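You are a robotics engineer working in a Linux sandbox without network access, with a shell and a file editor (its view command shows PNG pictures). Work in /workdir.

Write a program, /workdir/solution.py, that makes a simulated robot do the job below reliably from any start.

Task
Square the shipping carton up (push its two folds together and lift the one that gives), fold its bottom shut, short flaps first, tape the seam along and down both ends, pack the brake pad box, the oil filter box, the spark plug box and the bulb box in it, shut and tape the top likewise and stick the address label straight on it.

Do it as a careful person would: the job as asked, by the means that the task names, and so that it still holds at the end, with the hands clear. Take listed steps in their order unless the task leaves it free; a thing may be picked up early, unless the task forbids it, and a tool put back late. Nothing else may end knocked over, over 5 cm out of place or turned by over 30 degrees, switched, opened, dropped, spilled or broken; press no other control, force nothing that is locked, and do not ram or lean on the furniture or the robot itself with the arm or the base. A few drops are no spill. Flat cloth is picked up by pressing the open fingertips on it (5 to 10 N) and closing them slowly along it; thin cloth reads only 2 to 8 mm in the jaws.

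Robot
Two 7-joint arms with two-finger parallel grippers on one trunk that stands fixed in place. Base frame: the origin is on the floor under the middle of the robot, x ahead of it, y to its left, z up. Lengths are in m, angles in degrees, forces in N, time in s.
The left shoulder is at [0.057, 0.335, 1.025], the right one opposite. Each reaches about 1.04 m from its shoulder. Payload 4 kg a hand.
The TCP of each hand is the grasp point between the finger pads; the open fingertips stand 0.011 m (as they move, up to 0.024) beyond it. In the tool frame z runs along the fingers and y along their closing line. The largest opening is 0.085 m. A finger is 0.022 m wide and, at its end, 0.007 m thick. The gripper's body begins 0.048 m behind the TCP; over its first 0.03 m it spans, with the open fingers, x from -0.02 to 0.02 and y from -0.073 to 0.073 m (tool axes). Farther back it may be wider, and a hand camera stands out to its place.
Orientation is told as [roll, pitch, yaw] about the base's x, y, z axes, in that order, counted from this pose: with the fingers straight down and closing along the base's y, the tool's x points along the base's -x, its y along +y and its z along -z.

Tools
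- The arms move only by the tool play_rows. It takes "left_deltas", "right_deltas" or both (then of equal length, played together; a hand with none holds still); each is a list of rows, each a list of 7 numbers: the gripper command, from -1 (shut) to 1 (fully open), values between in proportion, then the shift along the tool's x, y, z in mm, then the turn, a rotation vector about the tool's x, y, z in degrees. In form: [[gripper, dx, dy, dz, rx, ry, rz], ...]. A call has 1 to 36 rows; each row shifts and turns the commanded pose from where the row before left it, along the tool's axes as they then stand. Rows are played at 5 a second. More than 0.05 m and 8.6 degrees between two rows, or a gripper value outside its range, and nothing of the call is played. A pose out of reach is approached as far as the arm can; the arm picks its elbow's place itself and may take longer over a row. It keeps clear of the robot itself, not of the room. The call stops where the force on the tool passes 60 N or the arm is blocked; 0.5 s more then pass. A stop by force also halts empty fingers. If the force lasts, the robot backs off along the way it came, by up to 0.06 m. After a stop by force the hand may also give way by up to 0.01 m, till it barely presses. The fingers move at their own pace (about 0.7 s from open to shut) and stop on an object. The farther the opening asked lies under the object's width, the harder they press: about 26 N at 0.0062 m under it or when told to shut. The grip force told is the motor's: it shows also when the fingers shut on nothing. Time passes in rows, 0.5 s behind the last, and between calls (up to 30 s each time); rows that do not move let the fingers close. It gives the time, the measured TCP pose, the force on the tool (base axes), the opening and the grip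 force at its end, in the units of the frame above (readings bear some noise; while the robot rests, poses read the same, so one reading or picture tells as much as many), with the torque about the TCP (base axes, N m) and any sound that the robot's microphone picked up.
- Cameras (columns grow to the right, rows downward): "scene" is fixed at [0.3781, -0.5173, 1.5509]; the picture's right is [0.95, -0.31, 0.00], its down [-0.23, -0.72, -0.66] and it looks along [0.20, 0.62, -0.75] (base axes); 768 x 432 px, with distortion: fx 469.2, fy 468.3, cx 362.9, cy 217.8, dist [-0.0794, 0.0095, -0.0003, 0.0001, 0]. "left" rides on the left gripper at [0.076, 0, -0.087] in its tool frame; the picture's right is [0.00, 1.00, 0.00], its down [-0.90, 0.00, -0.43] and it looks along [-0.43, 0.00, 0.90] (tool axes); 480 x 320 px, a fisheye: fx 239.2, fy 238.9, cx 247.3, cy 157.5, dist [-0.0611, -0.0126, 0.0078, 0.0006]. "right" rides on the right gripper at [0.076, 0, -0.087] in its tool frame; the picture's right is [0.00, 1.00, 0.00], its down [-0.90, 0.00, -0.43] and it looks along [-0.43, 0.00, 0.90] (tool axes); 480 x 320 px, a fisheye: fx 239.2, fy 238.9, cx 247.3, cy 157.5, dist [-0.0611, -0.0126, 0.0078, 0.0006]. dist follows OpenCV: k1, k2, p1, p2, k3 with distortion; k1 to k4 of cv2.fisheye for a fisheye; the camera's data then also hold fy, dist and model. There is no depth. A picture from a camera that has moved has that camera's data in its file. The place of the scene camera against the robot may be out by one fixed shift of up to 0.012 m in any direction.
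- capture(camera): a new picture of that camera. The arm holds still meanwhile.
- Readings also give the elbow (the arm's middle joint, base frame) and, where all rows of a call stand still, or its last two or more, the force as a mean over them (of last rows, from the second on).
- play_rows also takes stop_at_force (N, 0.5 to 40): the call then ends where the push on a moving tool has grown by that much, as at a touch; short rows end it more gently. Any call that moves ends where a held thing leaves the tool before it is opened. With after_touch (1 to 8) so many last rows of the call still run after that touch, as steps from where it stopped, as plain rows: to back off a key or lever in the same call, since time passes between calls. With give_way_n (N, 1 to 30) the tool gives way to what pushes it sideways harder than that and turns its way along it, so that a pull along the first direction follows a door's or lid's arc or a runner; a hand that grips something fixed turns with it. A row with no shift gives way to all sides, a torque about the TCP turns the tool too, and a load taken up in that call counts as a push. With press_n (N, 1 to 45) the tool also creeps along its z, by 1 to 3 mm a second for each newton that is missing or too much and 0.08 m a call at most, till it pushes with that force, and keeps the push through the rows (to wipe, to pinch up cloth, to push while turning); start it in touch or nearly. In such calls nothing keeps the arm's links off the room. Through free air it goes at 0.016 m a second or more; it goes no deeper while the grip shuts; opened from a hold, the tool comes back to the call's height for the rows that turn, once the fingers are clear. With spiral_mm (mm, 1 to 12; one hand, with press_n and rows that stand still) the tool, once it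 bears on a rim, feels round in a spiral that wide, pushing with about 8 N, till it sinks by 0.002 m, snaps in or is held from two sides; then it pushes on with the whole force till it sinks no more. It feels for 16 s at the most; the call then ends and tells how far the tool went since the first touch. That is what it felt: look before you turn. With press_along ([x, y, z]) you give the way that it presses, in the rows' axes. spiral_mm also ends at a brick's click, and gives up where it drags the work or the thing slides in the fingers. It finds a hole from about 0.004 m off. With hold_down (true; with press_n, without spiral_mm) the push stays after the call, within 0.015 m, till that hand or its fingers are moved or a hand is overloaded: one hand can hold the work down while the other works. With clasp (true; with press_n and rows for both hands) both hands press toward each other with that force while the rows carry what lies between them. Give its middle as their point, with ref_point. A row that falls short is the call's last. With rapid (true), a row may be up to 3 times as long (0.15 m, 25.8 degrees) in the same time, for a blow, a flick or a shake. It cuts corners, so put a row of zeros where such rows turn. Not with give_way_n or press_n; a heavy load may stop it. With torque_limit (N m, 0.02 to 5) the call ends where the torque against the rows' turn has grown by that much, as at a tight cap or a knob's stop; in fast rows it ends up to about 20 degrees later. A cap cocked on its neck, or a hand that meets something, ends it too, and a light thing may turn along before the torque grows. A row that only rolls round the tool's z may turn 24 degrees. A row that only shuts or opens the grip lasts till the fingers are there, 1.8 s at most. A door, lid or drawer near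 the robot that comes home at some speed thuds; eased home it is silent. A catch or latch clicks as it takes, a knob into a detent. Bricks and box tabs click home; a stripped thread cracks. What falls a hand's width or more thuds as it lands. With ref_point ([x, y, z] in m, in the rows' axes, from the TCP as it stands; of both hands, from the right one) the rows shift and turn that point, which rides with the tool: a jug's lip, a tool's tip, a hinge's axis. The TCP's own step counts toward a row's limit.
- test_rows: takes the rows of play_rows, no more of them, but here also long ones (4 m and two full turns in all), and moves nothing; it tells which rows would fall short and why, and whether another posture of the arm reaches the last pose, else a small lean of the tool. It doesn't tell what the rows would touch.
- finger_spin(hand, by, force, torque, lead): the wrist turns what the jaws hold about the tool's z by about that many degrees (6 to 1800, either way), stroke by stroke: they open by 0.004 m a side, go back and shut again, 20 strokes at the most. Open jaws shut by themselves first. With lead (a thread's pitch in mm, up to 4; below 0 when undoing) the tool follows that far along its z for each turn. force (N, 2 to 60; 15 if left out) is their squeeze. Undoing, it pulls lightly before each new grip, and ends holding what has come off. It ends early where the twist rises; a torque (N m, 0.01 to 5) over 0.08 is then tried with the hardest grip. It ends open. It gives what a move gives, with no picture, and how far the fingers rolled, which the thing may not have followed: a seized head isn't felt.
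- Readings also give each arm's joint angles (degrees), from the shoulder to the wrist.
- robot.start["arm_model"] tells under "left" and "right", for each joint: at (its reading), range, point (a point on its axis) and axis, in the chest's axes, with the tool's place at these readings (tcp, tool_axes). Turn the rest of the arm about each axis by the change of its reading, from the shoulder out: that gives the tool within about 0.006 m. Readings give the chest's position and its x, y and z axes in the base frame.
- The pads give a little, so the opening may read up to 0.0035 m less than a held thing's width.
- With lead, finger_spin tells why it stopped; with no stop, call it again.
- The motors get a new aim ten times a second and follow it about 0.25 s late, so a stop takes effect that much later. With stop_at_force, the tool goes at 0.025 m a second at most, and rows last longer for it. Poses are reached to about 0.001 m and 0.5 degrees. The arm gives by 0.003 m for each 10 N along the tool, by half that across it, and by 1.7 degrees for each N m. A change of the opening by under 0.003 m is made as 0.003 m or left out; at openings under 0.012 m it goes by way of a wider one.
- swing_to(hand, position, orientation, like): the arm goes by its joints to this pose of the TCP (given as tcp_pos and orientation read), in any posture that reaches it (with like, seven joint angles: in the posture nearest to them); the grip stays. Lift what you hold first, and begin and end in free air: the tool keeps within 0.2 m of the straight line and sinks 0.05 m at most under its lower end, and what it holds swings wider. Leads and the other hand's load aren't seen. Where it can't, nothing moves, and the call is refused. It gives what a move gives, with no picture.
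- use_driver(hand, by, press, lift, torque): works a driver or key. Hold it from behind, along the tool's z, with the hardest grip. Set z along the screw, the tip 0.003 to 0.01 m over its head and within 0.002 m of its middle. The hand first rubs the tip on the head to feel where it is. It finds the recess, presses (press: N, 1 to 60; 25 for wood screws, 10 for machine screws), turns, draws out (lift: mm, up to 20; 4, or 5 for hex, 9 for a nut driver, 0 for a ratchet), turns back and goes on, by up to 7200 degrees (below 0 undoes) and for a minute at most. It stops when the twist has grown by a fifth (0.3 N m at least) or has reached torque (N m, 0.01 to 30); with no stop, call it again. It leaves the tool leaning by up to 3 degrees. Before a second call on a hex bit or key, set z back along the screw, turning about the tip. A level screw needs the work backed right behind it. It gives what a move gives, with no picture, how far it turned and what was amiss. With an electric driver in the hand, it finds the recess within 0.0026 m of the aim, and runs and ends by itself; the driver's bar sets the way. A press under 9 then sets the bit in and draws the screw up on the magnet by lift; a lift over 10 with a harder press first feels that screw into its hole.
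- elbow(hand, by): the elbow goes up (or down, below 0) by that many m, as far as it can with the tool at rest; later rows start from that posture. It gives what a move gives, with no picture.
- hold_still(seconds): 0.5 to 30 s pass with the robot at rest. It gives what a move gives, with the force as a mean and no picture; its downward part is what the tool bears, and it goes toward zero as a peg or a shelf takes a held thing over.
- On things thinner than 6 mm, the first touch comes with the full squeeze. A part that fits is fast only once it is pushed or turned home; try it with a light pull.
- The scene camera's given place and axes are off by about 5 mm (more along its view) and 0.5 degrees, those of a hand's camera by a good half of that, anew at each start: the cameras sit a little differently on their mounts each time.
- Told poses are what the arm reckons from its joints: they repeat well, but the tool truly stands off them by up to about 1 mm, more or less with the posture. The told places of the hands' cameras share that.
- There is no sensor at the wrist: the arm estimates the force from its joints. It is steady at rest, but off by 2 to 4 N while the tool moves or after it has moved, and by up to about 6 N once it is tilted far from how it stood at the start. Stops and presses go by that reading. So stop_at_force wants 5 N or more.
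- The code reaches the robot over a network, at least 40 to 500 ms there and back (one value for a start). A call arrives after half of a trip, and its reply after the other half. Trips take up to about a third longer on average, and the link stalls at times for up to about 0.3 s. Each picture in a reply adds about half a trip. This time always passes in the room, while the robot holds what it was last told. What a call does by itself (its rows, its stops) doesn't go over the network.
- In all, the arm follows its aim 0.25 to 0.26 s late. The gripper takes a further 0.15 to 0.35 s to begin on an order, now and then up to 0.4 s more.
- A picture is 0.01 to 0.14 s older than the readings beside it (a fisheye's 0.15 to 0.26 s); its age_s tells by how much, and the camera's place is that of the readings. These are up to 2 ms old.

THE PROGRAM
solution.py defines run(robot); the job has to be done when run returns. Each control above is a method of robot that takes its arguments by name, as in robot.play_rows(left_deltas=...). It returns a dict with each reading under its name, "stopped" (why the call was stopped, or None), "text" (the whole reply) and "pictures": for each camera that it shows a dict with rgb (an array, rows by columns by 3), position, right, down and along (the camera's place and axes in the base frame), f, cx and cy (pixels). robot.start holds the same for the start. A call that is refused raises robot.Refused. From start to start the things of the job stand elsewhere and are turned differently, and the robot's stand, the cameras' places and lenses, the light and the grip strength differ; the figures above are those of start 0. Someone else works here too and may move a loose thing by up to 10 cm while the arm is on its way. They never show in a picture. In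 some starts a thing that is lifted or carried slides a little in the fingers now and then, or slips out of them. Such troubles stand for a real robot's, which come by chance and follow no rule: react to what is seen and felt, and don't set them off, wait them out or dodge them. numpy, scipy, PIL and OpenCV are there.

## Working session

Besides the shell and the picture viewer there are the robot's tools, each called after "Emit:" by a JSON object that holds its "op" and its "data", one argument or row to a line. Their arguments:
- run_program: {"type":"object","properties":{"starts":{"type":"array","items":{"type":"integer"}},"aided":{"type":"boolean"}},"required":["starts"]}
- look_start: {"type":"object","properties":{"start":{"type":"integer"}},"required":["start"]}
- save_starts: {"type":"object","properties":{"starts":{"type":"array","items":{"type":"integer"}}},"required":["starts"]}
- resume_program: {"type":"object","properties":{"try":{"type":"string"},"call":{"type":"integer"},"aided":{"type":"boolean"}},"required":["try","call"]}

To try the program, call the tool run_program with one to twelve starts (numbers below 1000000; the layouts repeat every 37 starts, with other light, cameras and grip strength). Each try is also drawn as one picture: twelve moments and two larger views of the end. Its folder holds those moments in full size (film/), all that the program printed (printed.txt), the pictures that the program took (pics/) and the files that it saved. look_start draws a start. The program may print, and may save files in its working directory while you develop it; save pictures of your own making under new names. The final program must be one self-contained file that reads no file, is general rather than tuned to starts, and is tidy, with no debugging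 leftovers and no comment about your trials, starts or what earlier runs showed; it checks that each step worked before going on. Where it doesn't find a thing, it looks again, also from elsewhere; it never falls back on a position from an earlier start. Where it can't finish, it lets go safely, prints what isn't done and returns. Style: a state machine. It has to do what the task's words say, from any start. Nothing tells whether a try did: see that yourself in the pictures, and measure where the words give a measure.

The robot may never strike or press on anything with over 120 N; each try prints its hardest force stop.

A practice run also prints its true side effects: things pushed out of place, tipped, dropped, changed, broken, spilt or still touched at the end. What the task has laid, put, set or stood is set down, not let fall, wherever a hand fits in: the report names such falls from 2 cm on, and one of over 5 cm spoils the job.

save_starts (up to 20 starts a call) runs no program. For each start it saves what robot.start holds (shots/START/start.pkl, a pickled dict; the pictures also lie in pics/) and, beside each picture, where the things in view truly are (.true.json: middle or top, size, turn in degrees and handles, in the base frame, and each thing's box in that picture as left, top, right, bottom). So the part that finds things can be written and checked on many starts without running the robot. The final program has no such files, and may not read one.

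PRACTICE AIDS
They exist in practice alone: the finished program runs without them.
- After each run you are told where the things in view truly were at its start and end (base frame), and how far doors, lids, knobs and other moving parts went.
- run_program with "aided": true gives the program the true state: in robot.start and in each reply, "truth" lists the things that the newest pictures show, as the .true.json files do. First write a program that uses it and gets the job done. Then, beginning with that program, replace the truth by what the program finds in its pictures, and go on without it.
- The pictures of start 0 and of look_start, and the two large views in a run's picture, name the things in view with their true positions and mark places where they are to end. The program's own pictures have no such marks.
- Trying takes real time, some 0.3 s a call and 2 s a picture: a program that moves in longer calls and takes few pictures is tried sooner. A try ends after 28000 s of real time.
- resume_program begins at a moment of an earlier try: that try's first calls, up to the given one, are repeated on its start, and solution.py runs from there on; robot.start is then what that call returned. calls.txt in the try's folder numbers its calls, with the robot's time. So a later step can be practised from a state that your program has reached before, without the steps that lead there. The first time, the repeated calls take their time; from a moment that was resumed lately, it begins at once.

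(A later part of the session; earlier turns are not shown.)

Emit:
{"op": "run_program", "data": {
  "starts": [124,125,126,127,128,129,130,131,132,133,134,135],
  "aided": false
}}

```text
start 124: the program ran to its end; ended at 891 s after 415 calls; force stops 0; side effects: none; picture: runs/075_start124/film.png
truly, at the start (base frame, m): brake pad box middle [0.539, 0.234, 0.755], turned -45.0 degrees; shipping carton inside top [0.602, 0.035, 0.818], turned -94.0 degrees; oil filter box middle [0.569, 0.355, 0.764], turned -72.0 degrees; spark plug box middle [0.646, 0.238, 0.753], turned -91.0 degrees; bulb box middle [0.655, 0.356, 0.759], turned -89.0 degrees; address label middle [0.819, 0.282, 0.815], turned -73.0 degrees; shipping carton back bottom flap middle [0.548, -0.112, 0.751], turned to 0.0 degrees (shut 90.0, open 0.0); shipping carton front bottom flap middle [0.558, 0.038, 0.742], turned to 0.0 degrees (shut 90.0, open 0.0); shipping carton left bottom flap middle [0.564, 0.073, 0.748], turned to 0.0 degrees (shut 90.0, open 0.0); door middle [0.051, 0.522, 0.999], turned to 0.0 degrees (shut 0.0, open 100.0); shipping carton back wall middle [0.634, -0.117, 0.751], turned to 178.0 degrees (shut 90.0, open 0.0); shipping carton left wall middle [0.646, 0.067, 0.748], turned to 2.0 degrees (shut 90.0, open 0.0)
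truly, at the end (base frame, m): shipping carton middle [0.67, -0.095, 0.79], turned -90.0 degrees; address label middle [0.633, -0.1, 0.84], turned 179.0 degrees; shipping carton front top flap middle [0.632, -0.095, 0.838], turned to 90.3 degrees (shut 90.0, open 0.0); shipping carton back top flap middle [0.555, -0.095, 0.838], turned to 90.2 degrees (shut 90.0, open 0.0); shipping carton right top flap middle [0.593, -0.169, 0.834], turned to 90.0 degrees (shut 90.0, open 0.0); shipping carton left top flap middle [0.594, -0.022, 0.834], turned to 90.0 degrees (shut 90.0, open 0.0); shipping carton back wall middle [0.517, -0.095, 0.79], turned to 90.1 degrees (shut 90.0, open 0.0); shipping carton right wall middle [0.593, -0.207, 0.79], turned to 89.9 degrees (shut 90.0, open 0.0); red tape gun middle [0.746, -0.438, 0.769], turned 7.0 degrees; green work shorts middle [1.001, -0.116, 0.77], its own corners (two of the hem, then the upper outer ends) [[0.952, -0.107, 0.741], [0.956, -0.218, 0.741], [1.074, -0.239, 0.744], [1.098, -0.098, 0.743]], the middle of its top edge [1.024, -0.196, 0.741], 19% lying open
truly, parts that move: shipping carton back bottom flap turns from 90 (shut) to 0 (open) degrees: 0 at the start, 0 to 90.3 on the way, 90 at the end; shipping carton front bottom flap turns from 90 (shut) to 0 (open) degrees: 0 at the start, 0 to 90.3 on the way, 90 at the end; shipping carton left bottom flap turns from 90 (shut) to 0 (open) degrees: 0 at the start, 0 to 109.6 on the way, 89.7 at the end; door turns from 0 (shut) to 100 (open) degrees: 0 at the start, 0 to 0 on the way, 0 at the end; shipping carton back wall turns from 90 (shut) to 0 (open) degrees: 178 at the start, 46.7 to 178 on the way, 90.1 at the end; shipping carton left wall turns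 from 90 (shut) to 0 (open) degrees: 2 at the start, 2 to 133.3 on the way, 89.9 at the end; shipping carton back top flap turns from 90 (shut) to 0 (open) degrees: 0 at the start, -1.5 to 90.3 on the way, 90.2 at the end; shipping carton front top flap turns from 90 (shut) to 0 (open) degrees: 0 at the start, -1.7 to 90.3 on the way, 90.3 at the end

start 125: the program ran to its end; ended at 869 s after 412 calls; force stops 0; side effects: none; picture: runs/075_start125/film.png
truly, at the start (base frame, m): shipping carton middle [0.561, -0.009, 0.742], turned -83.0 degrees; brake pad box middle [0.51, 0.242, 0.755], turned -91.0 degrees; shipping carton inside top [0.519, -0.014, 0.818], turned -83.0 degrees; oil filter box middle [0.523, 0.359, 0.764], turned -85.0 degrees; spark plug box middle [0.61, 0.226, 0.753], turned 170.0 degrees; bulb box middle [0.619, 0.342, 0.759], turned -89.0 degrees; address label middle [0.77, 0.264, 0.815], turned -120.0 degrees; shipping carton back wall middle [0.579, -0.157, 0.751], turned to 178.0 degrees (shut 90.0, open 0.0); shipping carton back bottom flap middle [0.493, -0.168, 0.751], turned to 0.0 degrees (shut 90.0, open 0.0); shipping carton front bottom flap middle [0.475, -0.019, 0.742], turned to 0.0 degrees (shut 90.0, open 0.0); shipping carton left wall middle [0.556, 0.026, 0.748], turned to 2.0 degrees (shut 90.0, open 0.0); shipping carton left bottom flap middle [0.475, 0.016, 0.748], turned to 0.0 degrees (shut 90.0, open 0.0); shipping carton back top flap middle [0.664, -0.147, 0.751], turned to 0.0 degrees (shut 90.0, open 0.0); shipping carton front top flap middle [0.646, 0.002, 0.742], turned to 0.0 degrees (shut 90.0, open 0.0); shipping carton left top flap middle [0.638, 0.036, 0.748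], turned to 0.0 degrees (shut 90.0, open 0.0); label feeder middle [0.773, 0.263, 0.777], turned -120.0 degrees
truly, at the end (base frame, m): shipping carton middle [0.622, -0.094, 0.79], turned -91.0 degrees; address label middle [0.585, -0.095, 0.84], turned 179.0 degrees; shipping carton front top flap middle [0.583, -0.093, 0.838], turned to 90.3 degrees (shut 90.0, open 0.0); shipping carton back top flap middle [0.506, -0.093, 0.838], turned to 90.2 degrees (shut 90.0, open 0.0); shipping carton right top flap middle [0.544, -0.167, 0.834], turned to 90.0 degrees (shut 90.0, open 0.0); shipping carton left top flap middle [0.546, -0.019, 0.834], turned to 90.0 degrees (shut 90.0, open 0.0); shipping carton back wall middle [0.468, -0.092, 0.79], turned to 90.2 degrees (shut 90.0, open 0.0); shipping carton right wall middle [0.543, -0.205, 0.79], turned to 89.8 degrees (shut 90.0, open 0.0); shipping carton left wall middle [0.546, 0.019, 0.79], turned to 89.8 degrees (shut 90.0, open 0.0); red tape gun middle [0.641, -0.42, 0.769], turned -15.0 degrees; green work shorts middle [0.951, -0.116, 0.77], its own corners (two of the hem, then the upper outer ends) [[0.902, -0.107, 0.741], [0.906, -0.218, 0.741], [1.024, -0.239, 0.744], [1.048, -0.098, 0.743]], the middle of its top edge [0.974, -0.196, 0.741], 19% lying open
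truly, parts that move: shipping carton back wall turns from 90 (shut) to 0 (open) degrees: 178 at the start, 47.1 to 178 on the way, 90.2 at the end; shipping carton back bottom flap turns from 90 (shut) to 0 (open) degrees: 0 at the start, 0 to 90.3 on the way, 90 at the end; shipping carton front bottom flap turns from 90 (shut) to 0 (open) degrees: 0 at the start, 0 to 90.3 on the way, 90 at the end; shipping carton left wall turns from 90 (shut) to 0 (open) degrees: 2 at the start, 2 to 132.9 on the way, 89.8 at the end; shipping carton left bottom flap turns from 90 (shut) to 0 (open) degrees: 0 at the start, 0 to 104.4 on the way, 89.7 at the end; shipping carton back top flap turns from 90 (shut) to 0 (open) degrees: 0 at the start, -1.5 to 90.3 on the way, 90.2 at the end; shipping carton front top flap turns from 90 (shut) to 0 (open) degrees: 0 at the start, -0.9 to 90.3 on the way, 90.3 at the end; shipping carton left top flap turns from 90 (shut) to 0 (open) degrees: 0 at the start, 0 to 108.8 on the way, 90 at the end

start 126: the program ran to its end; ended at 814 s after 409 calls; force stops 0; side effects: none; picture: runs/075_start126/film.png
truly, at the start (base frame, m): shipping carton middle [0.611, -0.008, 0.742], turned -87.0 degrees; brake pad box middle [0.556, 0.201, 0.755], turned 25.0 degrees; shipping carton inside top [0.569, -0.01, 0.818], turned -87.0 degrees; oil filter box middle [0.57, 0.352, 0.764], turned -89.0 degrees; spark plug box middle [0.665, 0.231, 0.753], turned -59.0 degrees; bulb box middle [0.652, 0.336, 0.759], turned -74.0 degrees; address label middle [0.827, 0.231, 0.815], turned -100.0 degrees; shipping carton back bottom flap middle [0.532, -0.162, 0.751], turned to 0.0 degrees (shut 90.0, open 0.0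); shipping carton right bottom flap middle [0.538, -0.197, 0.744], turned to -0.0 degrees (shut 90.0, open 0.0); shipping carton back wall middle [0.619, -0.158, 0.751], turned to 178.0 degrees (shut 90.0, open 0.0); shipping carton right wall middle [0.62, -0.193, 0.744], turned to 2.0 degrees (shut 90.0, open 0.0); shipping carton front bottom flap middle [0.525, -0.013, 0.742], turned to 0.0 degrees (shut 90.0, open 0.0); shipping carton back top flap middle [0.705, -0.153, 0.751], turned to 0.0 degrees (shut 90.0, open 0.0); shipping carton left bottom flap middle [0.527, 0.023, 0.748], turned to 0.0 degrees (shut 90.0, open 0.0); shipping carton right top flap middle [0.703, -0.189, 0.744], turned to -0.0 degrees (shut 90.0, open 0.0); shipping carton left wall middle [0.609, 0.027, 0.748], turned to 2.0 degrees (shut 90.0, open 0.0)
truly, at the end (base frame, m): shipping carton middle [0.673, -0.068, 0.79], turned -90.0 degrees; address label middle [0.637, -0.073, 0.84], turned 179.0 degrees; shipping carton front top flap middle [0.635, -0.068, 0.838], turned to 90.3 degrees (shut 90.0, open 0.0); shipping carton back top flap middle [0.558, -0.069, 0.838], turned to 90.2 degrees (shut 90.0, open 0.0); shipping carton right top flap middle [0.597, -0.142, 0.834], turned to 90.0 degrees (shut 90.0, open 0.0); shipping carton left top flap middle [0.597, 0.005, 0.834], turned to 90.0 degrees (shut 90.0, open 0.0); shipping carton back wall middle [0.52, -0.069, 0.79], turned to 90.1 degrees (shut 90.0, open 0.0); shipping carton right wall middle [0.597, -0.18, 0.79], turned to 89.9 degrees (shut 90.0, open 0.0); shipping carton left wall middle [0.596, 0.043, 0.79], turned to 89.9 degrees (shut 90.0, open 0.0); red tape gun middle [0.741, -0.355, 0.769], turned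 -3.0 degrees; label feeder middle [0.815, 0.233, 0.777], turned -100.0 degrees; green work shorts middle [1.001, -0.116, 0.77], its own corners (two of the hem, then the upper outer ends) [[0.952, -0.107, 0.741], [0.956, -0.218, 0.741], [1.074, -0.239, 0.744], [1.098, -0.098, 0.743]], the middle of its top edge [1.024, -0.196, 0.741], 19% lying open
truly, parts that move: shipping carton back bottom flap turns from 90 (shut) to 0 (open) degrees: 0 at the start, 0 to 90.3 on the way, 90 at the end; shipping carton right bottom flap turns from 90 (shut) to 0 (open) degrees: -0 at the start, -0 to 95.4 on the way, 89.7 at the end; shipping carton back wall turns from 90 (shut) to 0 (open) degrees: 178 at the start, 46.7 to 178 on the way, 90.1 at the end; shipping carton right wall turns from 90 (shut) to 0 (open) degrees: 2 at the start, 2 to 133.3 on the way, 89.9 at the end; shipping carton front bottom flap turns from 90 (shut) to 0 (open) degrees: 0 at the start, 0 to 90.3 on the way, 90 at the end; shipping carton back top flap turns from 90 (shut) to 0 (open) degrees: 0 at the start, -0.9 to 90.3 on the way, 90.2 at the end; shipping carton left bottom flap turns from 90 (shut) to 0 (open) degrees: 0 at the start, 0 to 104.6 on the way, 89.7 at the end; shipping carton right top flap turns from 90 (shut) to 0 (open) degrees: -0 at the start, -0 to 91.2 on the way, 90 at the end
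put_gun_back: the tape gun slipped out of the fingers

start 127: the program ran to its end; ended at 874 s after 414 calls; force stops 0; side effects: none; picture: runs/075_start127/film.png
truly, at the start (base frame, m): brake pad box middle [0.514, 0.213, 0.755], turned -60.0 degrees; shipping carton inside top [0.563, 0.014, 0.818], turned -90.0 degrees; oil filter box middle [0.531, 0.355, 0.764], turned -93.0 degrees; spark plug box middle [0.62, 0.167, 0.753], turned 16.0 degrees; bulb box middle [0.617, 0.294, 0.759], turned -67.0 degrees; address label middle [0.763, 0.235, 0.815], turned -98.0 degrees; shipping carton back bottom flap middle [0.518, -0.136, 0.751], turned to 0.0 degrees (shut 90.0, open 0.0); shipping carton right bottom flap middle [0.522, -0.171, 0.744], turned to -0.0 degrees (shut 90.0, open 0.0); shipping carton front bottom flap middle [0.519, 0.014, 0.742], turned to 0.0 degrees (shut 90.0, open 0.0); shipping carton back wall middle [0.605, -0.136, 0.751], turned to 178.0 degrees (shut 90.0, open 0.0); shipping carton left bottom flap middle [0.523, 0.049, 0.748], turned to 0.0 degrees (shut 90.0, open 0.0); shipping carton right wall middle [0.605, -0.171, 0.744], turned to 2.0 degrees (shut 90.0, open 0.0); shipping carton left wall middle [0.605, 0.049, 0.748], turned to 2.0 degrees (shut 90.0, open 0.0); shipping carton back top flap middle [0.691, -0.136, 0.751], turned to 0.0 degrees (shut 90.0, open 0.0); shipping carton right top flap middle [0.687, -0.171, 0.744], turned to -0.0 degrees (shut 90.0, open 0.0); shipping carton front top flap middle [0.691, 0.014, 0.742], turned to 0.0 degrees (shut 90.0, open 0.0)
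truly, at the end (base frame, m): shipping carton middle [0.621, -0.113, 0.79], turned -91.0 degrees; address label middle [0.585, -0.115, 0.84], turned 180.0 degrees; shipping carton front top flap middle [0.583, -0.112, 0.838], turned to 90.3 degrees (shut 90.0, open 0.0); shipping carton back top flap middle [0.506, -0.112, 0.838], turned to 90.2 degrees (shut 90.0, open 0.0); shipping carton right top flap middle [0.544, -0.186, 0.834], turned to 90.0 degrees (shut 90.0, open 0.0); shipping carton left top flap middle [0.545, -0.039, 0.834], turned to 90.0 degrees (shut 90.0, open 0.0); shipping carton back wall middle [0.468, -0.112, 0.79], turned to 90.3 degrees (shut 90.0, open 0.0); shipping carton right wall middle [0.543, -0.224, 0.79], turned to 89.7 degrees (shut 90.0, open 0.0); red tape gun middle [0.636, -0.427, 0.769], turned -19.0 degrees; green work shorts middle [0.951, -0.116, 0.77], its own corners (two of the hem, then the upper outer ends) [[0.902, -0.107, 0.741], [0.906, -0.218, 0.741], [1.024, -0.239, 0.744], [1.048, -0.098, 0.743]], the middle of its top edge [0.974, -0.196, 0.741], 19% lying open; label feeder middle [0.752, 0.236, 0.777], turned -98.0 degrees
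truly, parts that move: shipping carton back bottom flap turns from 90 (shut) to 0 (open) degrees: 0 at the start, 0 to 90.3 on the way, 90 at the end; shipping carton right bottom flap turns from 90 (shut) to 0 (open) degrees: -0 at the start, -0 to 92.6 on the way, 89.7 at the end; shipping carton front bottom flap turns from 90 (shut) to 0 (open) degrees: 0 at the start, 0 to 90.3 on the way, 90 at the end; shipping carton back wall turns from 90 (shut) to 0 (open) degrees: 178 at the start, 47.3 to 178 on the way, 90.3 at the end; shipping carton left bottom flap turns from 90 (shut) to 0 (open) degrees: 0 at the start, 0 to 104.6 on the way, 89.7 at the end; shipping carton right wall turns from 90 (shut) to 0 (open) degrees: 2 at the start, 2 to 132.7 on the way, 89.7 at the end; shipping carton left wall turns from 90 (shut) to 0 (open) degrees: 2 at the start, 2 to 132.7 on the way, 89.7 at the end; shipping carton back top flap turns from 90 (shut) to 0 (open) degrees: 0 at the start, -1.5 to 90.3 on the way, 90.2 at the end

start 128: the program ran to its end; ended at 949 s after 406 calls; force stops 0; side effects: none; picture: runs/075_start128/film.png
truly, at the start (base frame, m): brake pad box middle [0.486, 0.294, 0.755], turned -82.0 degrees; shipping carton inside top [0.544, 0.125, 0.818], turned -89.0 degrees; oil filter box middle [0.538, 0.4, 0.764], turned -90.0 degrees; spark plug box middle [0.618, 0.328, 0.753], turned -128.0 degrees; bulb box middle [0.618, 0.432, 0.759], turned -69.0 degrees; address label middle [0.765, 0.344, 0.815], turned -69.0 degrees; shipping carton back bottom flap middle [0.504, -0.026, 0.751], turned to 0.0 degrees (shut 90.0, open 0.0); shipping carton right bottom flap middle [0.508, -0.061, 0.744],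 turned to -0.0 degrees (shut 90.0, open 0.0); shipping carton front bottom flap middle [0.5, 0.124, 0.742], turned to 0.0 degrees (shut 90.0, open 0.0); shipping carton back wall middle [0.59, -0.024, 0.751], turned to 178.0 degrees (shut 90.0, open 0.0); shipping carton right wall middle [0.591, -0.06, 0.744], turned to 2.0 degrees (shut 90.0, open 0.0); shipping carton left bottom flap middle [0.503, 0.159, 0.748], turned to 0.0 degrees (shut 90.0, open 0.0); shipping carton left wall middle [0.586, 0.161, 0.748], turned to 2.0 degrees (shut 90.0, open 0.0); shipping carton back top flap middle [0.676, -0.022, 0.751], turned to 0.0 degrees (shut 90.0, open 0.0); shipping carton right top flap middle [0.673, -0.058, 0.744], turned to -0.0 degrees (shut 90.0, open 0.0)
truly, at the end (base frame, m): shipping carton middle [0.618, 0.027, 0.79], turned -91.0 degrees; address label middle [0.582, 0.022, 0.84], turned 180.0 degrees; shipping carton front top flap middle [0.58, 0.028, 0.838], turned to 90.3 degrees (shut 90.0, open 0.0); shipping carton back top flap middle [0.503, 0.028, 0.838], turned to 90.2 degrees (shut 90.0, open 0.0); shipping carton right top flap middle [0.541, -0.046, 0.834], turned to 90.0 degrees (shut 90.0, open 0.0); shipping carton left top flap middle [0.542, 0.101, 0.834], turned to 90.0 degrees (shut 90.0, open 0.0); shipping carton back wall middle [0.465, 0.028, 0.79], turned to 90.3 degrees (shut 90.0, open 0.0); shipping carton right wall middle [0.54, -0.084, 0.79], turned to 89.7 degrees (shut 90.0, open 0.0); red tape gun middle [0.713, -0.257, 0.769], turned 13.0 degrees; label feeder middle [0.754, 0.341, 0.777], turned -69.0 degrees
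truly, parts that move: shipping carton back bottom flap turns from 90 (shut) to 0 (open) degrees: 0 at the start, 0 to 90.3 on the way, 90 at the end; shipping carton right bottom flap turns from 90 (shut) to 0 (open) degrees: -0 at the start, -0 to 92.8 on the way, 89.7 at the end; shipping carton front bottom flap turns from 90 (shut) to 0 (open) degrees: 0 at the start, 0 to 90.3 on the way, 90 at the end; shipping carton back wall turns from 90 (shut) to 0 (open) degrees: 178 at the start, 47.6 to 178 on the way, 90.3 at the end; shipping carton right wall turns from 90 (shut) to 0 (open) degrees: 2 at the start, 2 to 132.4 on the way, 89.7 at the end; shipping carton left bottom flap turns from 90 (shut) to 0 (open) degrees: 0 at the start, 0 to 104.7 on the way, 89.7 at the end; shipping carton left wall turns from 90 (shut) to 0 (open) degrees: 2 at the start, 2 to 132.4 on the way, 89.7 at the end; shipping carton back top flap turns from 90 (shut) to 0 (open) degrees: 0 at the start, -1.5 to 90.3 on the way, 90.2 at the end

start 129: the program ran to its end; ended at 907 s after 446 calls; force stops 0; side effects: none; picture: runs/075_start129/film.png
truly, at the start (base frame, m): brake pad box middle [0.513, 0.201, 0.755], turned -81.0 degrees; shipping carton inside top [0.522, -0.007, 0.818], turned -91.0 degrees; oil filter box middle [0.539, 0.326, 0.764], turned -100.0 degrees; spark plug box middle [0.607, 0.196, 0.753], turned -68.0 degrees; bulb box middle [0.618, 0.354, 0.759], turned -82.0 degrees; address label middle [0.78, 0.266, 0.815], turned -82.0 degrees; shipping carton front bottom flap middle [0.477, -0.007, 0.742], turned to 0.0 degrees (shut 90.0, open 0.0); shipping carton left bottom flap middle [0.482, 0.028, 0.748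], turned to 0.0 degrees (shut 90.0, open 0.0); shipping carton back bottom flap middle [0.476, -0.157, 0.751], turned to 0.0 degrees (shut 90.0, open 0.0); shipping carton right bottom flap middle [0.48, -0.192, 0.744], turned to -0.0 degrees (shut 90.0, open 0.0); shipping carton left wall middle [0.564, 0.028, 0.748], turned to 2.0 degrees (shut 90.0, open 0.0); shipping carton back wall middle [0.562, -0.157, 0.751], turned to 178.0 degrees (shut 90.0, open 0.0); shipping carton right wall middle [0.562, -0.193, 0.744], turned to 2.0 degrees (shut 90.0, open 0.0); shipping carton left top flap middle [0.647, 0.027, 0.748], turned to 0.0 degrees (shut 90.0, open 0.0); shipping carton front top flap middle [0.65, -0.008, 0.742], turned to 0.0 degrees (shut 90.0, open 0.0); shipping carton back top flap middle [0.649, -0.158, 0.751], turned to 0.0 degrees (shut 90.0, open 0.0)
truly, at the end (base frame, m): shipping carton middle [0.618, -0.116, 0.79], turned -92.0 degrees; address label middle [0.585, -0.117, 0.84], turned 178.0 degrees; shipping carton front top flap middle [0.58, -0.115, 0.838], turned to 90.3 degrees (shut 90.0, open 0.0); shipping carton back top flap middle [0.503, -0.113, 0.838], turned to 90.2 degrees (shut 90.0, open 0.0); shipping carton right top flap middle [0.54, -0.188, 0.834], turned to 90.0 degrees (shut 90.0, open 0.0); shipping carton left top flap middle [0.543, -0.04, 0.834], turned to 90.0 degrees (shut 90.0, open 0.0); shipping carton back wall middle [0.465, -0.112, 0.79], turned to 90.1 degrees (shut 90.0, open 0.0); shipping carton right wall middle [0.538, -0.226, 0.79], turned to 89.9 degrees (shut 90.0, open 0.0); red tape gun middle [0.676, -0.437, 0.769], turned -8.0 degrees; green work shorts middle [0.951, -0.116, 0.77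], its own corners (two of the hem, then the upper outer ends) [[0.902, -0.107, 0.741], [0.906, -0.218, 0.741], [1.024, -0.239, 0.744], [1.048, -0.098, 0.743]], the middle of its top edge [0.974, -0.196, 0.741], 19% lying open
truly, parts that move: shipping carton front bottom flap turns from 90 (shut) to 0 (open) degrees: 0 at the start, 0 to 90.3 on the way, 90 at the end; shipping carton left bottom flap turns from 90 (shut) to 0 (open) degrees: 0 at the start, 0 to 104.8 on the way, 89.7 at the end; shipping carton back bottom flap turns from 90 (shut) to 0 (open) degrees: 0 at the start, 0 to 90.3 on the way, 90 at the end; shipping carton right bottom flap turns from 90 (shut) to 0 (open) degrees: -0 at the start, -0 to 95.3 on the way, 89.7 at the end; shipping carton left wall turns from 90 (shut) to 0 (open) degrees: 2 at the start, 2 to 132.9 on the way, 89.9 at the end; shipping carton back wall turns from 90 (shut) to 0 (open) degrees: 178 at the start, 47.1 to 178 on the way, 90.1 at the end; shipping carton right wall turns from 90 (shut) to 0 (open) degrees: 2 at the start, 2 to 132.9 on the way, 89.9 at the end; shipping carton left top flap turns from 90 (shut) to 0 (open) degrees: 0 at the start, 0 to 108.3 on the way, 90 at the end
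take_box: the oil filter box is not where it was
take_box: the spark plug box slipped out of the fingers

start 130: the program ran to its end; ended at 843 s after 412 calls; force stops 0; side effects: none; picture: runs/075_start130/film.png
truly, at the start (base frame, m): shipping carton middle [0.569, -0.016, 0.742], turned -88.0 degrees; brake pad box middle [0.503, 0.234, 0.755], turned 28.0 degrees; shipping carton inside top [0.527, -0.018, 0.818], turned -88.0 degrees; oil filter box middle [0.524, 0.348, 0.764], turned -110.0 degrees; spark plug box middle [0.599, 0.185, 0.753], turned -106.0 degrees; bulb box middle [0.606, 0.337, 0.759], turned -71.0 degrees; address label middle [0.768, 0.211, 0.815], turned -117.0 degrees; shipping carton back wall middle [0.575, -0.166, 0.751], turned to 178.0 degrees (shut 90.0, open 0.0); shipping carton back bottom flap middle [0.489, -0.17, 0.751], turned to 0.0 degrees (shut 90.0, open 0.0); shipping carton front bottom flap middle [0.482, -0.02, 0.742], turned to 0.0 degrees (shut 90.0, open 0.0); shipping carton left wall middle [0.567, 0.019, 0.748], turned to 2.0 degrees (shut 90.0, open 0.0); shipping carton left bottom flap middle [0.485, 0.015, 0.748], turned to 0.0 degrees (shut 90.0, open 0.0); shipping carton right wall middle [0.577, -0.201, 0.744], turned to 2.0 degrees (shut 90.0, open 0.0); shipping carton right bottom flap middle [0.494, -0.204, 0.744], turned to -0.0 degrees (shut 90.0, open 0.0); shipping carton back top flap middle [0.661, -0.162, 0.751], turned to 0.0 degrees (shut 90.0, open 0.0); shipping carton front top flap middle [0.655, -0.012, 0.742], turned to 0.0 degrees (shut 90.0, open 0.0)
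truly, at the end (base frame, m): shipping carton middle [0.619, -0.076, 0.79], turned -91.0 degrees; address label middle [0.584, -0.077, 0.84], turned -180.0 degrees; shipping carton front top flap middle [0.581, -0.075, 0.838], turned to 90.3 degrees (shut 90.0, open 0.0); shipping carton back top flap middle [0.504, -0.075, 0.838], turned to 90.2 degrees (shut 90.0, open 0.0); shipping carton left top flap middle [0.543, -0.001, 0.834], turned to 90.0 degrees (shut 90.0, open 0.0); shipping carton right top flap middle [0.542, -0.149, 0.834], turned to 90.0 degrees (shut 90.0, open 0.0); shipping carton back wall middle [0.466, -0.075, 0.79], turned to 90.2 degrees (shut 90.0, open 0.0); shipping carton right wall middle [0.541, -0.187, 0.79], turned to 89.8 degrees (shut 90.0, open 0.0); red tape gun middle [0.707, -0.348, 0.769], turned 9.0 degrees; label feeder middle [0.758, 0.215, 0.777], turned -117.0 degrees
truly, parts that move: shipping carton back wall turns from 90 (shut) to 0 (open) degrees: 178 at the start, 47 to 178 on the way, 90.2 at the end; shipping carton back bottom flap turns from 90 (shut) to 0 (open) degrees: 0 at the start, 0 to 90.3 on the way, 90 at the end; shipping carton front bottom flap turns from 90 (shut) to 0 (open) degrees: 0 at the start, 0 to 90.3 on the way, 90 at the end; shipping carton left wall turns from 90 (shut) to 0 (open) degrees: 2 at the start, 2 to 133 on the way, 89.8 at the end; shipping carton left bottom flap turns from 90 (shut) to 0 (open) degrees: 0 at the start, 0 to 104.6 on the way, 89.7 at the end; shipping carton right wall turns from 90 (shut) to 0 (open) degrees: 2 at the start, 2 to 133 on the way, 89.8 at the end; shipping carton right bottom flap turns from 90 (shut) to 0 (open) degrees: -0 at the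 start, -0 to 95.3 on the way, 89.7 at the end; shipping carton back top flap turns from 90 (shut) to 0 (open) degrees: 0 at the start, -1.5 to 90.3 on the way, 90.2 at the end

start 131: the program ran to its end; ended at 858 s after 414 calls; force stops 0; side effects: none; picture: runs/075_start131/film.png
truly, at the start (base frame, m): shipping carton middle [0.57, 0.038, 0.742], turned -82.0 degrees; brake pad box middle [0.517, 0.218, 0.755], turned -17.0 degrees; shipping carton inside top [0.528, 0.032, 0.818], turned -82.0 degrees; oil filter box middle [0.506, 0.334, 0.764], turned -95.0 degrees; spark plug box middle [0.609, 0.237, 0.753], turned -83.0 degrees; bulb box middle [0.6, 0.368, 0.759], turned -89.0 degrees; address label middle [0.784, 0.194, 0.815], turned -96.0 degrees; shipping carton back bottom flap middle [0.506, -0.123, 0.751], turned to 0.0 degrees (shut 90.0, open 0.0); shipping carton right bottom flap middle [0.515, -0.157, 0.744], turned to -0.0 degrees (shut 90.0, open 0.0); shipping carton front bottom flap middle [0.484, 0.025, 0.742], turned to 0.0 degrees (shut 90.0, open 0.0); shipping carton back wall middle [0.592, -0.11, 0.751], turned to 178.0 degrees (shut 90.0, open 0.0); shipping carton left bottom flap middle [0.483, 0.061, 0.748], turned to 0.0 degrees (shut 90.0, open 0.0); shipping carton right wall middle [0.597, -0.145, 0.744], turned to 2.0 degrees (shut 90.0, open 0.0); shipping carton left wall middle [0.565, 0.073, 0.748], turned to 2.0 degrees (shut 90.0, open 0.0); shipping carton back top flap middle [0.677, -0.098, 0.751], turned to 0.0 degrees (shut 90.0, open 0.0); shipping carton right top flap middle [0.678, -0.133, 0.744], turned to -0.0 degrees (shut 90.0, open 0.0)
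truly, at the end (base frame, m): shipping carton middle [0.62, -0.088, 0.79], turned -90.0 degrees; address label middle [0.583, -0.09, 0.84], turned -180.0 degrees; shipping carton front top flap middle [0.582, -0.088, 0.838], turned to 90.3 degrees (shut 90.0, open 0.0); shipping carton back top flap middle [0.504, -0.088, 0.838], turned to 90.2 degrees (shut 90.0, open 0.0); shipping carton left top flap middle [0.543, -0.014, 0.834], turned to 90.0 degrees (shut 90.0, open 0.0); shipping carton right top flap middle [0.543, -0.161, 0.834], turned to 90.0 degrees (shut 90.0, open 0.0); shipping carton back wall middle [0.466, -0.088, 0.79], turned to 90.1 degrees (shut 90.0, open 0.0); shipping carton right wall middle [0.543, -0.2, 0.79], turned to 89.9 degrees (shut 90.0, open 0.0); red tape gun middle [0.72, -0.37, 0.769], turned 7.0 degrees; label feeder middle [0.774, 0.195, 0.777], turned -96.0 degrees; green work shorts middle [0.951, -0.116, 0.77], its own corners (two of the hem, then the upper outer ends) [[0.902, -0.107, 0.741], [0.906, -0.218, 0.741], [1.024, -0.239, 0.744], [1.048, -0.098, 0.743]], the middle of its top edge [0.974, -0.196, 0.741], 19% lying open
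truly, parts that move: shipping carton back bottom flap turns from 90 (shut) to 0 (open) degrees: 0 at the start, 0 to 90.3 on the way, 90 at the end; shipping carton right bottom flap turns from 90 (shut) to 0 (open) degrees: -0 at the start, -0 to 95.2 on the way, 89.7 at the end; shipping carton front bottom flap turns from 90 (shut) to 0 (open) degrees: 0 at the start, 0 to 90.3 on the way, 90 at the end; shipping carton back wall turns from 90 (shut) to 0 (open) degrees: 178 at the start, 47 to 178 on the way, 90.1 at the end; shipping carton left bottom flap turns from 90 (shut) to 0 (open) degrees: 0 at the start, 0 to 105.4 on the way, 89.7 at the end; shipping carton right wall turns from 90 (shut) to 0 (open) degrees: 2 at the start, 2 to 133 on the way, 89.9 at the end; shipping carton left wall turns from 90 (shut) to 0 (open) degrees: 2 at the start, 2 to 133 on the way, 89.9 at the end; shipping carton back top flap turns from 90 (shut) to 0 (open) degrees: 0 at the start, -1.5 to 90.3 on the way, 90.2 at the end

start 132: the program ran to its end; ended at 870 s after 428 calls; force stops 0; side effects: none; picture: runs/075_start132/film.png
truly, at the start (base frame, m): shipping carton middle [0.566, 0.05, 0.742], turned -88.0 degrees; brake pad box middle [0.493, 0.21, 0.755], turned 176.0 degrees; shipping carton inside top [0.524, 0.049, 0.818], turned -88.0 degrees; oil filter box middle [0.501, 0.377, 0.764], turned -83.0 degrees; spark plug box middle [0.618, 0.227, 0.753], turned 116.0 degrees; bulb box middle [0.609, 0.362, 0.759], turned -80.0 degrees; address label middle [0.771, 0.314, 0.815], turned -92.0 degrees; shipping carton back wall middle [0.57, -0.1, 0.751], turned to 178.0 degrees (shut 90.0, open 0.0); shipping carton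 back bottom flap middle [0.484, -0.103, 0.751], turned to 0.0 degrees (shut 90.0, open 0.0); shipping carton back top flap middle [0.657, -0.097, 0.751], turned to 0.0 degrees (shut 90.0, open 0.0); shipping carton front bottom flap middle [0.479, 0.047, 0.742], turned to 0.0 degrees (shut 90.0, open 0.0); shipping carton left wall middle [0.565, 0.085, 0.748], turned to 2.0 degrees (shut 90.0, open 0.0); shipping carton left bottom flap middle [0.482, 0.082, 0.748], turned to 0.0 degrees (shut 90.0, open 0.0); shipping carton front top flap middle [0.652, 0.052, 0.742], turned to 0.0 degrees (shut 90.0, open 0.0); shipping carton left top flap middle [0.647, 0.087, 0.748], turned to 0.0 degrees (shut 90.0, open 0.0); red tape gun middle [0.663, -0.356, 0.769], turned -18.0 degrees
truly, at the end (base frame, m): shipping carton middle [0.619, -0.059, 0.79], turned -90.0 degrees; address label middle [0.583, -0.062, 0.84], turned -179.0 degrees; shipping carton front top flap middle [0.581, -0.059, 0.838], turned to 90.3 degrees (shut 90.0, open 0.0); shipping carton back top flap middle [0.504, -0.059, 0.838], turned to 90.2 degrees (shut 90.0, open 0.0); shipping carton left top flap middle [0.543, 0.015, 0.834], turned to 90.0 degrees (shut 90.0, open 0.0); shipping carton right top flap middle [0.542, -0.133, 0.834], turned to 90.0 degrees (shut 90.0, open 0.0); shipping carton back wall middle [0.466, -0.059, 0.79], turned to 90.3 degrees (shut 90.0, open 0.0); shipping carton left wall middle [0.543, 0.053, 0.79], turned to 89.7 degrees (shut 90.0, open 0.0); shipping carton right wall middle [0.542, -0.171, 0.79], turned to 89.7 degrees (shut 90.0, open 0.0); red tape gun middle [0.668, -0.356, 0.769], turned -17.0 degrees; green work shorts middle [0.951, -0.065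, 0.77], its own corners (two of the hem, then the upper outer ends) [[0.902, -0.056, 0.741], [0.906, -0.168, 0.741], [1.024, -0.189, 0.744], [1.048, -0.048, 0.743]], the middle of its top edge [0.974, -0.146, 0.741], 19% lying open
truly, parts that move: shipping carton back wall turns from 90 (shut) to 0 (open) degrees: 178 at the start, 46.8 to 178 on the way, 90.3 at the end; shipping carton back bottom flap turns from 90 (shut) to 0 (open) degrees: 0 at the start, 0 to 90.3 on the way, 90 at the end; shipping carton back top flap turns from 90 (shut) to 0 (open) degrees: 0 at the start, -3.1 to 90.3 on the way, 90.2 at the end; shipping carton front bottom flap turns from 90 (shut) to 0 (open) degrees: 0 at the start, 0 to 90.3 on the way, 90 at the end; shipping carton left wall turns from 90 (shut) to 0 (open) degrees: 2 at the start, 2 to 133.2 on the way, 89.7 at the end; shipping carton left bottom flap turns from 90 (shut) to 0 (open) degrees: 0 at the start, 0 to 104.6 on the way, 89.7 at the end; shipping carton front top flap turns from 90 (shut) to 0 (open) degrees: 0 at the start, -0.8 to 90.3 on the way, 90.3 at the end; shipping carton left top flap turns from 90 (shut) to 0 (open) degrees: 0 at the start, 0 to 107.7 on the way, 90 at the end

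start 133: the program ran to its end; ended at 993 s after 450 calls; force stops 0; side effects: none; picture: runs/075_start133/film.png
truly, at the start (base frame, m): shipping carton middle [0.566, 0.02, 0.742], turned -94.0 degrees; brake pad box middle [0.507, 0.211, 0.755], turned -8.0 degrees; shipping carton inside top [0.525, 0.024, 0.818], turned -94.0 degrees; oil filter box middle [0.498, 0.314, 0.764], turned -93.0 degrees; spark plug box middle [0.604, 0.233, 0.753], turned -99.0 degrees; bulb box middle [0.598, 0.335, 0.759], turned -71.0 degrees; address label middle [0.742, 0.234, 0.815], turned -74.0 degrees; shipping carton back bottom flap middle [0.469, -0.122, 0.751], turned to 0.0 degrees (shut 90.0, open 0.0); shipping carton right bottom flap middle [0.47, -0.158, 0.744], turned to -0.0 degrees (shut 90.0, open 0.0); shipping carton back wall middle [0.555, -0.129, 0.751], turned to 178.0 degrees (shut 90.0, open 0.0); shipping carton right wall middle [0.552, -0.164, 0.744], turned to 2.0 degrees (shut 90.0, open 0.0); shipping carton front bottom flap middle [0.48, 0.027, 0.742], turned to 0.0 degrees (shut 90.0, open 0.0); shipping carton left bottom flap middle [0.487, 0.062, 0.748], turned to 0.0 degrees (shut 90.0, open 0.0); shipping carton back top flap middle [0.641, -0.136, 0.751], turned to 0.0 degrees (shut 90.0, open 0.0); shipping carton left wall middle [0.569, 0.055, 0.748], turned to 2.0 degrees (shut 90.0, open 0.0); shipping carton right top flap middle [0.634, -0.17, 0.744], turned to -0.0 degrees (shut 90.0, open 0.0)
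truly, at the end (base frame, m): shipping carton middle [0.619, -0.063, 0.79], turned -90.0 degrees; address label middle [0.583, -0.064, 0.84], turned 179.0 degrees; shipping carton front top flap middle [0.581, -0.063, 0.838], turned to 90.3 degrees (shut 90.0, open 0.0); shipping carton back top flap middle [0.503, -0.062, 0.838], turned to 90.2 degrees (shut 90.0, open 0.0); shipping carton left top flap middle [0.543, 0.011, 0.834], turned to 90.0 degrees (shut 90.0, open 0.0); shipping carton right top flap middle [0.541, -0.136, 0.834], turned to 90.0 degrees (shut 90.0, open 0.0); shipping carton back wall middle [0.465, -0.062, 0.79], turned to 90.2 degrees (shut 90.0, open 0.0); shipping carton left wall middle [0.543, 0.049, 0.79], turned to 89.8 degrees (shut 90.0, open 0.0); shipping carton right wall middle [0.541, -0.174, 0.79], turned to 89.8 degrees (shut 90.0, open 0.0); red tape gun middle [0.65, -0.353, 0.769], turned 12.0 degrees; label feeder middle [0.732, 0.233, 0.777], turned -75.0 degrees; green work shorts middle [0.951, -0.116, 0.77], its own corners (two of the hem, then the upper outer ends) [[0.902, -0.107, 0.741], [0.906, -0.218, 0.741], [1.024, -0.239, 0.744], [1.048, -0.098, 0.743]], the middle of its top edge [0.974, -0.196, 0.741], 19% lying open
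truly, parts that move: shipping carton back bottom flap turns from 90 (shut) to 0 (open) degrees: 0 at the start, 0 to 90.3 on the way, 90 at the end; shipping carton right bottom flap turns from 90 (shut) to 0 (open) degrees: -0 at the start, -0 to 94.9 on the way, 89.7 at the end; shipping carton back wall turns from 90 (shut) to 0 (open) degrees: 178 at the start, 46.7 to 178 on the way, 90.2 at the end; shipping carton right wall turns from 90 (shut) to 0 (open) degrees: 2 at the start, 2 to 133.3 on the way, 89.8 at the end; shipping carton front bottom flap turns from 90 (shut) to 0 (open) degrees: 0 at the start, 0 to 90.3 on the way, 90 at the end; shipping carton left bottom flap turns from 90 (shut) to 0 (open) degrees: 0 at the start, 0 to 105.5 on the way, 89.7 at the end; shipping carton back top flap turns from 90 (shut) to 0 (open) degrees: 0 at the start, -0.2 to 90.3 on the way, 90.2 at the end; shipping carton left wall turns from 90 (shut) to 0 (open) degrees: 2 at the start, 2 to 133.3 on the way, 89.8 at the end
take_box: the oil filter box is not where it was

start 134: the program ran to its end; ended at 901 s after 414 calls; force stops 0; side effects: none; picture: runs/075_start134/film.png
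truly, at the start (base frame, m): shipping carton middle [0.594, 0.041, 0.742], turned -83.0 degrees; brake pad box middle [0.51, 0.225, 0.755], turned -71.0 degrees; shipping carton inside top [0.552, 0.035, 0.818], turned -83.0 degrees; oil filter box middle [0.521, 0.328, 0.764], turned -102.0 degrees; spark plug box middle [0.612, 0.243, 0.753], turned 149.0 degrees; bulb box middle [0.618, 0.375, 0.759], turned -69.0 degrees; address label middle [0.742, 0.256, 0.815], turned -79.0 degrees; shipping carton back bottom flap middle [0.527, -0.119, 0.751], turned to 0.0 degrees (shut 90.0, open 0.0); shipping carton front bottom flap middle [0.508, 0.03, 0.742], turned to 0.0 degrees (shut 90.0, open 0.0); shipping carton left bottom flap middle [0.508, 0.065, 0.748], turned to 0.0 degrees (shut 90.0, open 0.0); shipping carton back wall middle [0.613, -0.108, 0.751], turned to 178.0 degrees (shut 90.0, open 0.0); shipping carton left wall middle [0.59, 0.076, 0.748], turned to 2.0 degrees (shut 90.0, open 0.0); label feeder middle [0.745, 0.256, 0.777], turned -79.0 degrees
truly, at the end (base frame, m): shipping carton middle [0.619, -0.066, 0.79], turned -90.0 degrees; address label middle [0.581, -0.07, 0.84], turned 180.0 degrees; shipping carton front top flap middle [0.58, -0.066, 0.838], turned to 90.3 degrees (shut 90.0, open 0.0); shipping carton back top flap middle [0.503, -0.066, 0.838], turned to 90.2 degrees (shut 90.0, open 0.0); shipping carton right top flap middle [0.541, -0.14, 0.834], turned to 90.0 degrees (shut 90.0, open 0.0); shipping carton left top flap middle [0.542, 0.008, 0.834], turned to 90.0 degrees (shut 90.0, open 0.0); shipping carton back wall middle [0.465, -0.065, 0.79], turned to 90.1 degrees (shut 90.0, open 0.0); shipping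 carton right wall middle [0.541, -0.178, 0.79], turned to 89.9 degrees (shut 90.0, open 0.0); red tape gun middle [0.667, -0.38, 0.769], turned 21.0 degrees; label feeder middle [0.732, 0.254, 0.777], turned -79.0 degrees
truly, parts that move: shipping carton back bottom flap turns from 90 (shut) to 0 (open) degrees: 0 at the start, 0 to 90.3 on the way, 90 at the end; shipping carton front bottom flap turns from 90 (shut) to 0 (open) degrees: 0 at the start, 0 to 90.3 on the way, 90 at the end; shipping carton left bottom flap turns from 90 (shut) to 0 (open) degrees: 0 at the start, 0 to 104.8 on the way, 89.7 at the end; shipping carton back wall turns from 90 (shut) to 0 (open) degrees: 178 at the start, 47 to 178 on the way, 90.1 at the end; shipping carton left wall turns from 90 (shut) to 0 (open) degrees: 2 at the start, 2 to 133 on the way, 89.9 at the end; shipping carton back top flap turns from 90 (shut) to 0 (open) degrees: 0 at the start, -1.5 to 90.3 on the way, 90.2 at the end; shipping carton left top flap turns from 90 (shut) to 0 (open) degrees: 0 at the start, 0 to 109.5 on the way, 90 at the end; shipping carton front top flap turns from 90 (shut) to 0 (open) degrees: 0 at the start, -1 to 90.3 on the way, 90.3 at the end

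start 135: the program ran to its end; ended at 995 s after 487 calls; force stops 0; side effects: none; picture: runs/075_start135/film.png
truly, at the start (base frame, m): brake pad box middle [0.5, 0.23, 0.755], turned -72.0 degrees; shipping carton inside top [0.572, 0.01, 0.818], turned -90.0 degrees; oil filter box middle [0.512, 0.354, 0.764], turned -104.0 degrees; spark plug box middle [0.615, 0.208, 0.753], turned -68.0 degrees; bulb box middle [0.612, 0.356, 0.759], turned -95.0 degrees; address label middle [0.725, 0.218, 0.815], turned -100.0 degrees; shipping carton back bottom flap middle [0.528, -0.14, 0.751], turned to 0.0 degrees (shut 90.0, open 0.0); shipping carton right bottom flap middle [0.532, -0.175, 0.744], turned to -0.0 degrees (shut 90.0, open 0.0); shipping carton front bottom flap middle [0.528, 0.01, 0.742], turned to 0.0 degrees (shut 90.0, open 0.0); shipping carton left bottom flap middle [0.532, 0.045, 0.748], turned to 0.0 degrees (shut 90.0, open 0.0); shipping carton back wall middle [0.614, -0.14, 0.751], turned to 178.0 degrees (shut 90.0, open 0.0); shipping carton right wall middle [0.614, -0.175, 0.744], turned to 2.0 degrees (shut 90.0, open 0.0); label feeder middle [0.728, 0.217, 0.777], turned -100.0 degrees; shipping carton left wall middle [0.615, 0.045, 0.748], turned to 2.0 degrees (shut 90.0, open 0.0); shipping carton back top flap middle [0.701, -0.14, 0.751], turned to 0.0 degrees (shut 90.0, open 0.0); shipping carton right top flap middle [0.697, -0.175, 0.744], turned to -0.0 degrees (shut 90.0, open 0.0)
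truly, at the end (base frame, m): shipping carton middle [0.621, -0.094, 0.79], turned -90.0 degrees; address label middle [0.582, -0.096, 0.84], turned 179.0 degrees; shipping carton front top flap middle [0.583, -0.094, 0.838], turned to 90.3 degrees (shut 90.0, open 0.0); shipping carton back top flap middle [0.506, -0.093, 0.838], turned to 90.2 degrees (shut 90.0, open 0.0); shipping carton left top flap middle [0.545, -0.02, 0.834], turned to 90.0 degrees (shut 90.0, open 0.0); shipping carton right top flap middle [0.544, -0.167, 0.834], turned to 90.0 degrees (shut 90.0, open 0.0); shipping carton back wall middle [0.468, -0.093, 0.79], turned to 90.1 degrees (shut 90.0, open 0.0); shipping carton right wall middle [0.544, -0.205, 0.79], turned to 89.9 degrees (shut 90.0, open 0.0); red tape gun middle [0.668, -0.396, 0.769], turned -18.0 degrees; label feeder middle [0.714, 0.218, 0.777], turned -101.0 degrees; green work shorts middle [0.951, -0.116, 0.77], its own corners (two of the hem, then the upper outer ends) [[0.902, -0.107, 0.741], [0.906, -0.218, 0.741], [1.024, -0.239, 0.744], [1.048, -0.098, 0.743]], the middle of its top edge [0.974, -0.196, 0.741], 19% lying open
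truly, parts that move: shipping carton back bottom flap turns from 90 (shut) to 0 (open) degrees: 0 at the start, 0 to 90.3 on the way, 90 at the end; shipping carton right bottom flap turns from 90 (shut) to 0 (open) degrees: -0 at the start, -0 to 94.1 on the way, 89.7 at the end; shipping carton front bottom flap turns from 90 (shut) to 0 (open) degrees: 0 at the start, 0 to 90.3 on the way, 90 at the end; shipping carton left bottom flap turns from 90 (shut) to 0 (open) degrees: 0 at the start, 0 to 108.6 on the way, 89.7 at the end; shipping carton back wall turns from 90 (shut) to 0 (open) degrees: 178 at the start, 47.4 to 178 on the way, 90.1 at the end; shipping carton right wall turns from 90 (shut) to 0 (open) degrees: 2 at the start, 2 to 132.6 on the way, 89.9 at the end; shipping carton left wall turns from 90 (shut) to 0 (open) degrees: 2 at the start, 2 to 132.6 on the way, 89.9 at the end; shipping carton back top flap turns from 90 (shut) to 0 (open) degrees: 0 at the start, -1.5 to 90.3 on the way, 90.2 at the end
take_box: the brake pad box slipped out of the fingers
take_box: the oil filter box slipped out of the fingers
```

```bash
cd /workdir; ls runs/075_start124 runs/075_start124/film; ls runs/075_start124/pics | tail -30; head -30 runs/075_start124/calls.txt; cat dev.py; for r in runs/075_*; do echo $r; cat $r/printed.txt; done
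```

```text
runs/075_start124:
calls.txt
film
film.png
pics
printed.txt
solution.py

runs/075_start124/film:
00_0s.png
01_42s.png
02_73s.png
03_113s.png
04_161s.png
05_204s.png
06_284s.png
07_353s.png
08_493s.png
09_689s.png
10_767s.png
11_891s.png
418_right.json
418_right.png
420_right.json
420_right.png
422_left.json
422_left.png
423_right.json
423_right.png
425_left.json
425_left.png
426_right.json
426_right.png
436_left.json
436_left.png
437_right.json
437_right.png
439_left.json
439_left.png
440_right.json
440_right.png
443_left.json
443_left.png
444_right.json
444_right.png
446_left.json
446_left.png
454_right.json
454_right.png
467_left.json
467_left.png
1 7.6 s swing_to
2 13.3 s play_rows
3 13.5 s capture
4 13.8 s capture
5 17.4 s play_rows
6 17.6 s capture
7 17.9 s capture
8 23.7 s play_rows
9 23.9 s capture
10 24.1 s capture
11 26.6 s play_rows
12 28.5 s play_rows
13 28.7 s capture
14 30.3 s play_rows
15 32.3 s play_rows
16 33.6 s play_rows
17 35.1 s play_rows
18 37.4 s play_rows
19 37.6 s capture
20 37.9 s capture
21 41.8 s play_rows
22 43.5 s play_rows
23 43.7 s capture
24 46.6 s play_rows
25 47.9 s play_rows
26 54.4 s play_rows
27 56.7 s play_rows
28 59.5 s play_rows
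29 62.7 s play_rows
30 73.4 s hold_still
for _f in ('base','kin','cam','shapes'): exec(open('/workdir/src/%s.py'%_f).read())
import pickle, json, glob, sys, time
from PIL import Image
np.set_printoptions(precision=4,suppress=True,linewidth=170)
def pic(f):
    d=json.load(open(f.replace('.png','.json'))); d['rgb']=np.array(Image.open(f).convert('RGB')); return d
def load(f,grey=None): return View(pic(f),grey)
def tile(ims,cols,f='/workdir/v/a.png'):
    h=max(i.shape[0] for i in ims); w=max(i.shape[1] for i in ims); rows=(len(ims)+cols-1)//cols
    W=np.zeros((rows*h,cols*w,3),np.uint8)
    for k,i in enumerate(ims):
        if i.ndim==2: i=np.dstack([i]*3)
        W[h*(k//cols):h*(k//cols)+i.shape[0],w*(k%cols):w*(k%cols)+i.shape[1]]=i
    Image.fromarray(W).save(f)
def truths(n):
    T={}
    for f in glob.glob('/workdir/shots/%d/pics/*.true.json'%n):
        for t in json.load(open(f))['things']: T[t['name']]=t
    return T
def overlay(patch,pts):
    im=np.clip(patch.view.rgb,0,255).astype(np.uint8); im[patch.mask&~grow(patch.mask,-1)]=(255,0,255)
    px=patch.view.project(pts)
    for p in px[patch.on_outline(px)]: cv2.circle(im,tuple(np.round(p).astype(int).tolist()),1,(0,255,255),-1)
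    return im
def flat_true(T):
    t=T['shipping carton back wall']; yaw=np.degrees(np.arctan2(-t['axis'][1],-t['axis'][0]))
    if 0:
        d=vec(*T['shipping carton left wall']['centre'])-t['pivot']; yaw=np.degrees(np.arctan2(-d[0],d[1]))
    return level(*t['centre'][:2],TABLE,yaw)@Pose([0.0007,0.075,0])
for _f in ('paths','grips','fits'): exec(open('/workdir/src/%s.py'%_f).read())
def undump(d): return Pose(*d['Pose']) if 'Pose' in d else np.array(d['arr']) if 'arr' in d else d
import functools
@functools.lru_cache(4)
def states(run): return [json.loads(l,object_hook=undump) for l in open('/workdir/runs/%s/states.jsonl'%run)]
import functools
@functools.lru_cache(4)
def log(run): return [json.loads(l) for l in open('/workdir/runs/%s/log.jsonl'%run)]
def shot(run,call):
    """the View of the capture with this call number"""
    caps=[d for d in log(run) if d['name']=='capture']; F=sorted(glob.glob('/workdir/runs/%s/pics/*.png'%run))[-len(caps):]
    i=[d['n'] for d in caps].index(call); cam=caps[i]['kw']['camera']; assert cam in F[i]
    if cam=='scene': return pic(F[i])['rgb']
    e=states(run)[-1]['eyes']; last=[d for d in log(run) if d['n']<call and 'left_tcp_pos' in d][-1]; v=View(pic(F[i]),e['grey'][cam],e['mount'][cam],last[cam+'_gripper_width']); v.hand=hand_pose(last,cam); v.truth={t['name']:t for t in caps[i].get('truth',[])}; return v
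def rgb(run,call):
    v=shot(run,call); return v if isinstance(v,np.ndarray) else v.rgb.clip(0,255).astype(np.uint8)
def hand_pose(d,h): return Pose(d[h+'_tcp_pos'],Rot.from_euler('xyz',d[h+'_orientation'],degrees=True).as_matrix()@FINGERS_DOWN)
runs/075_start124
runs/075_start125
runs/075_start126
put_gun_back: the tape gun slipped out of the fingers
runs/075_start127
runs/075_start128
runs/075_start129
take_box: the oil filter box is not where it was
take_box: the spark plug box slipped out of the fingers
runs/075_start130
runs/075_start131
runs/075_start132
runs/075_start133
take_box: the oil filter box is not where it was
runs/075_start134
runs/075_start135
take_box: the brake pad box slipped out of the fingers
take_box: the oil filter box slipped out of the fingers
```

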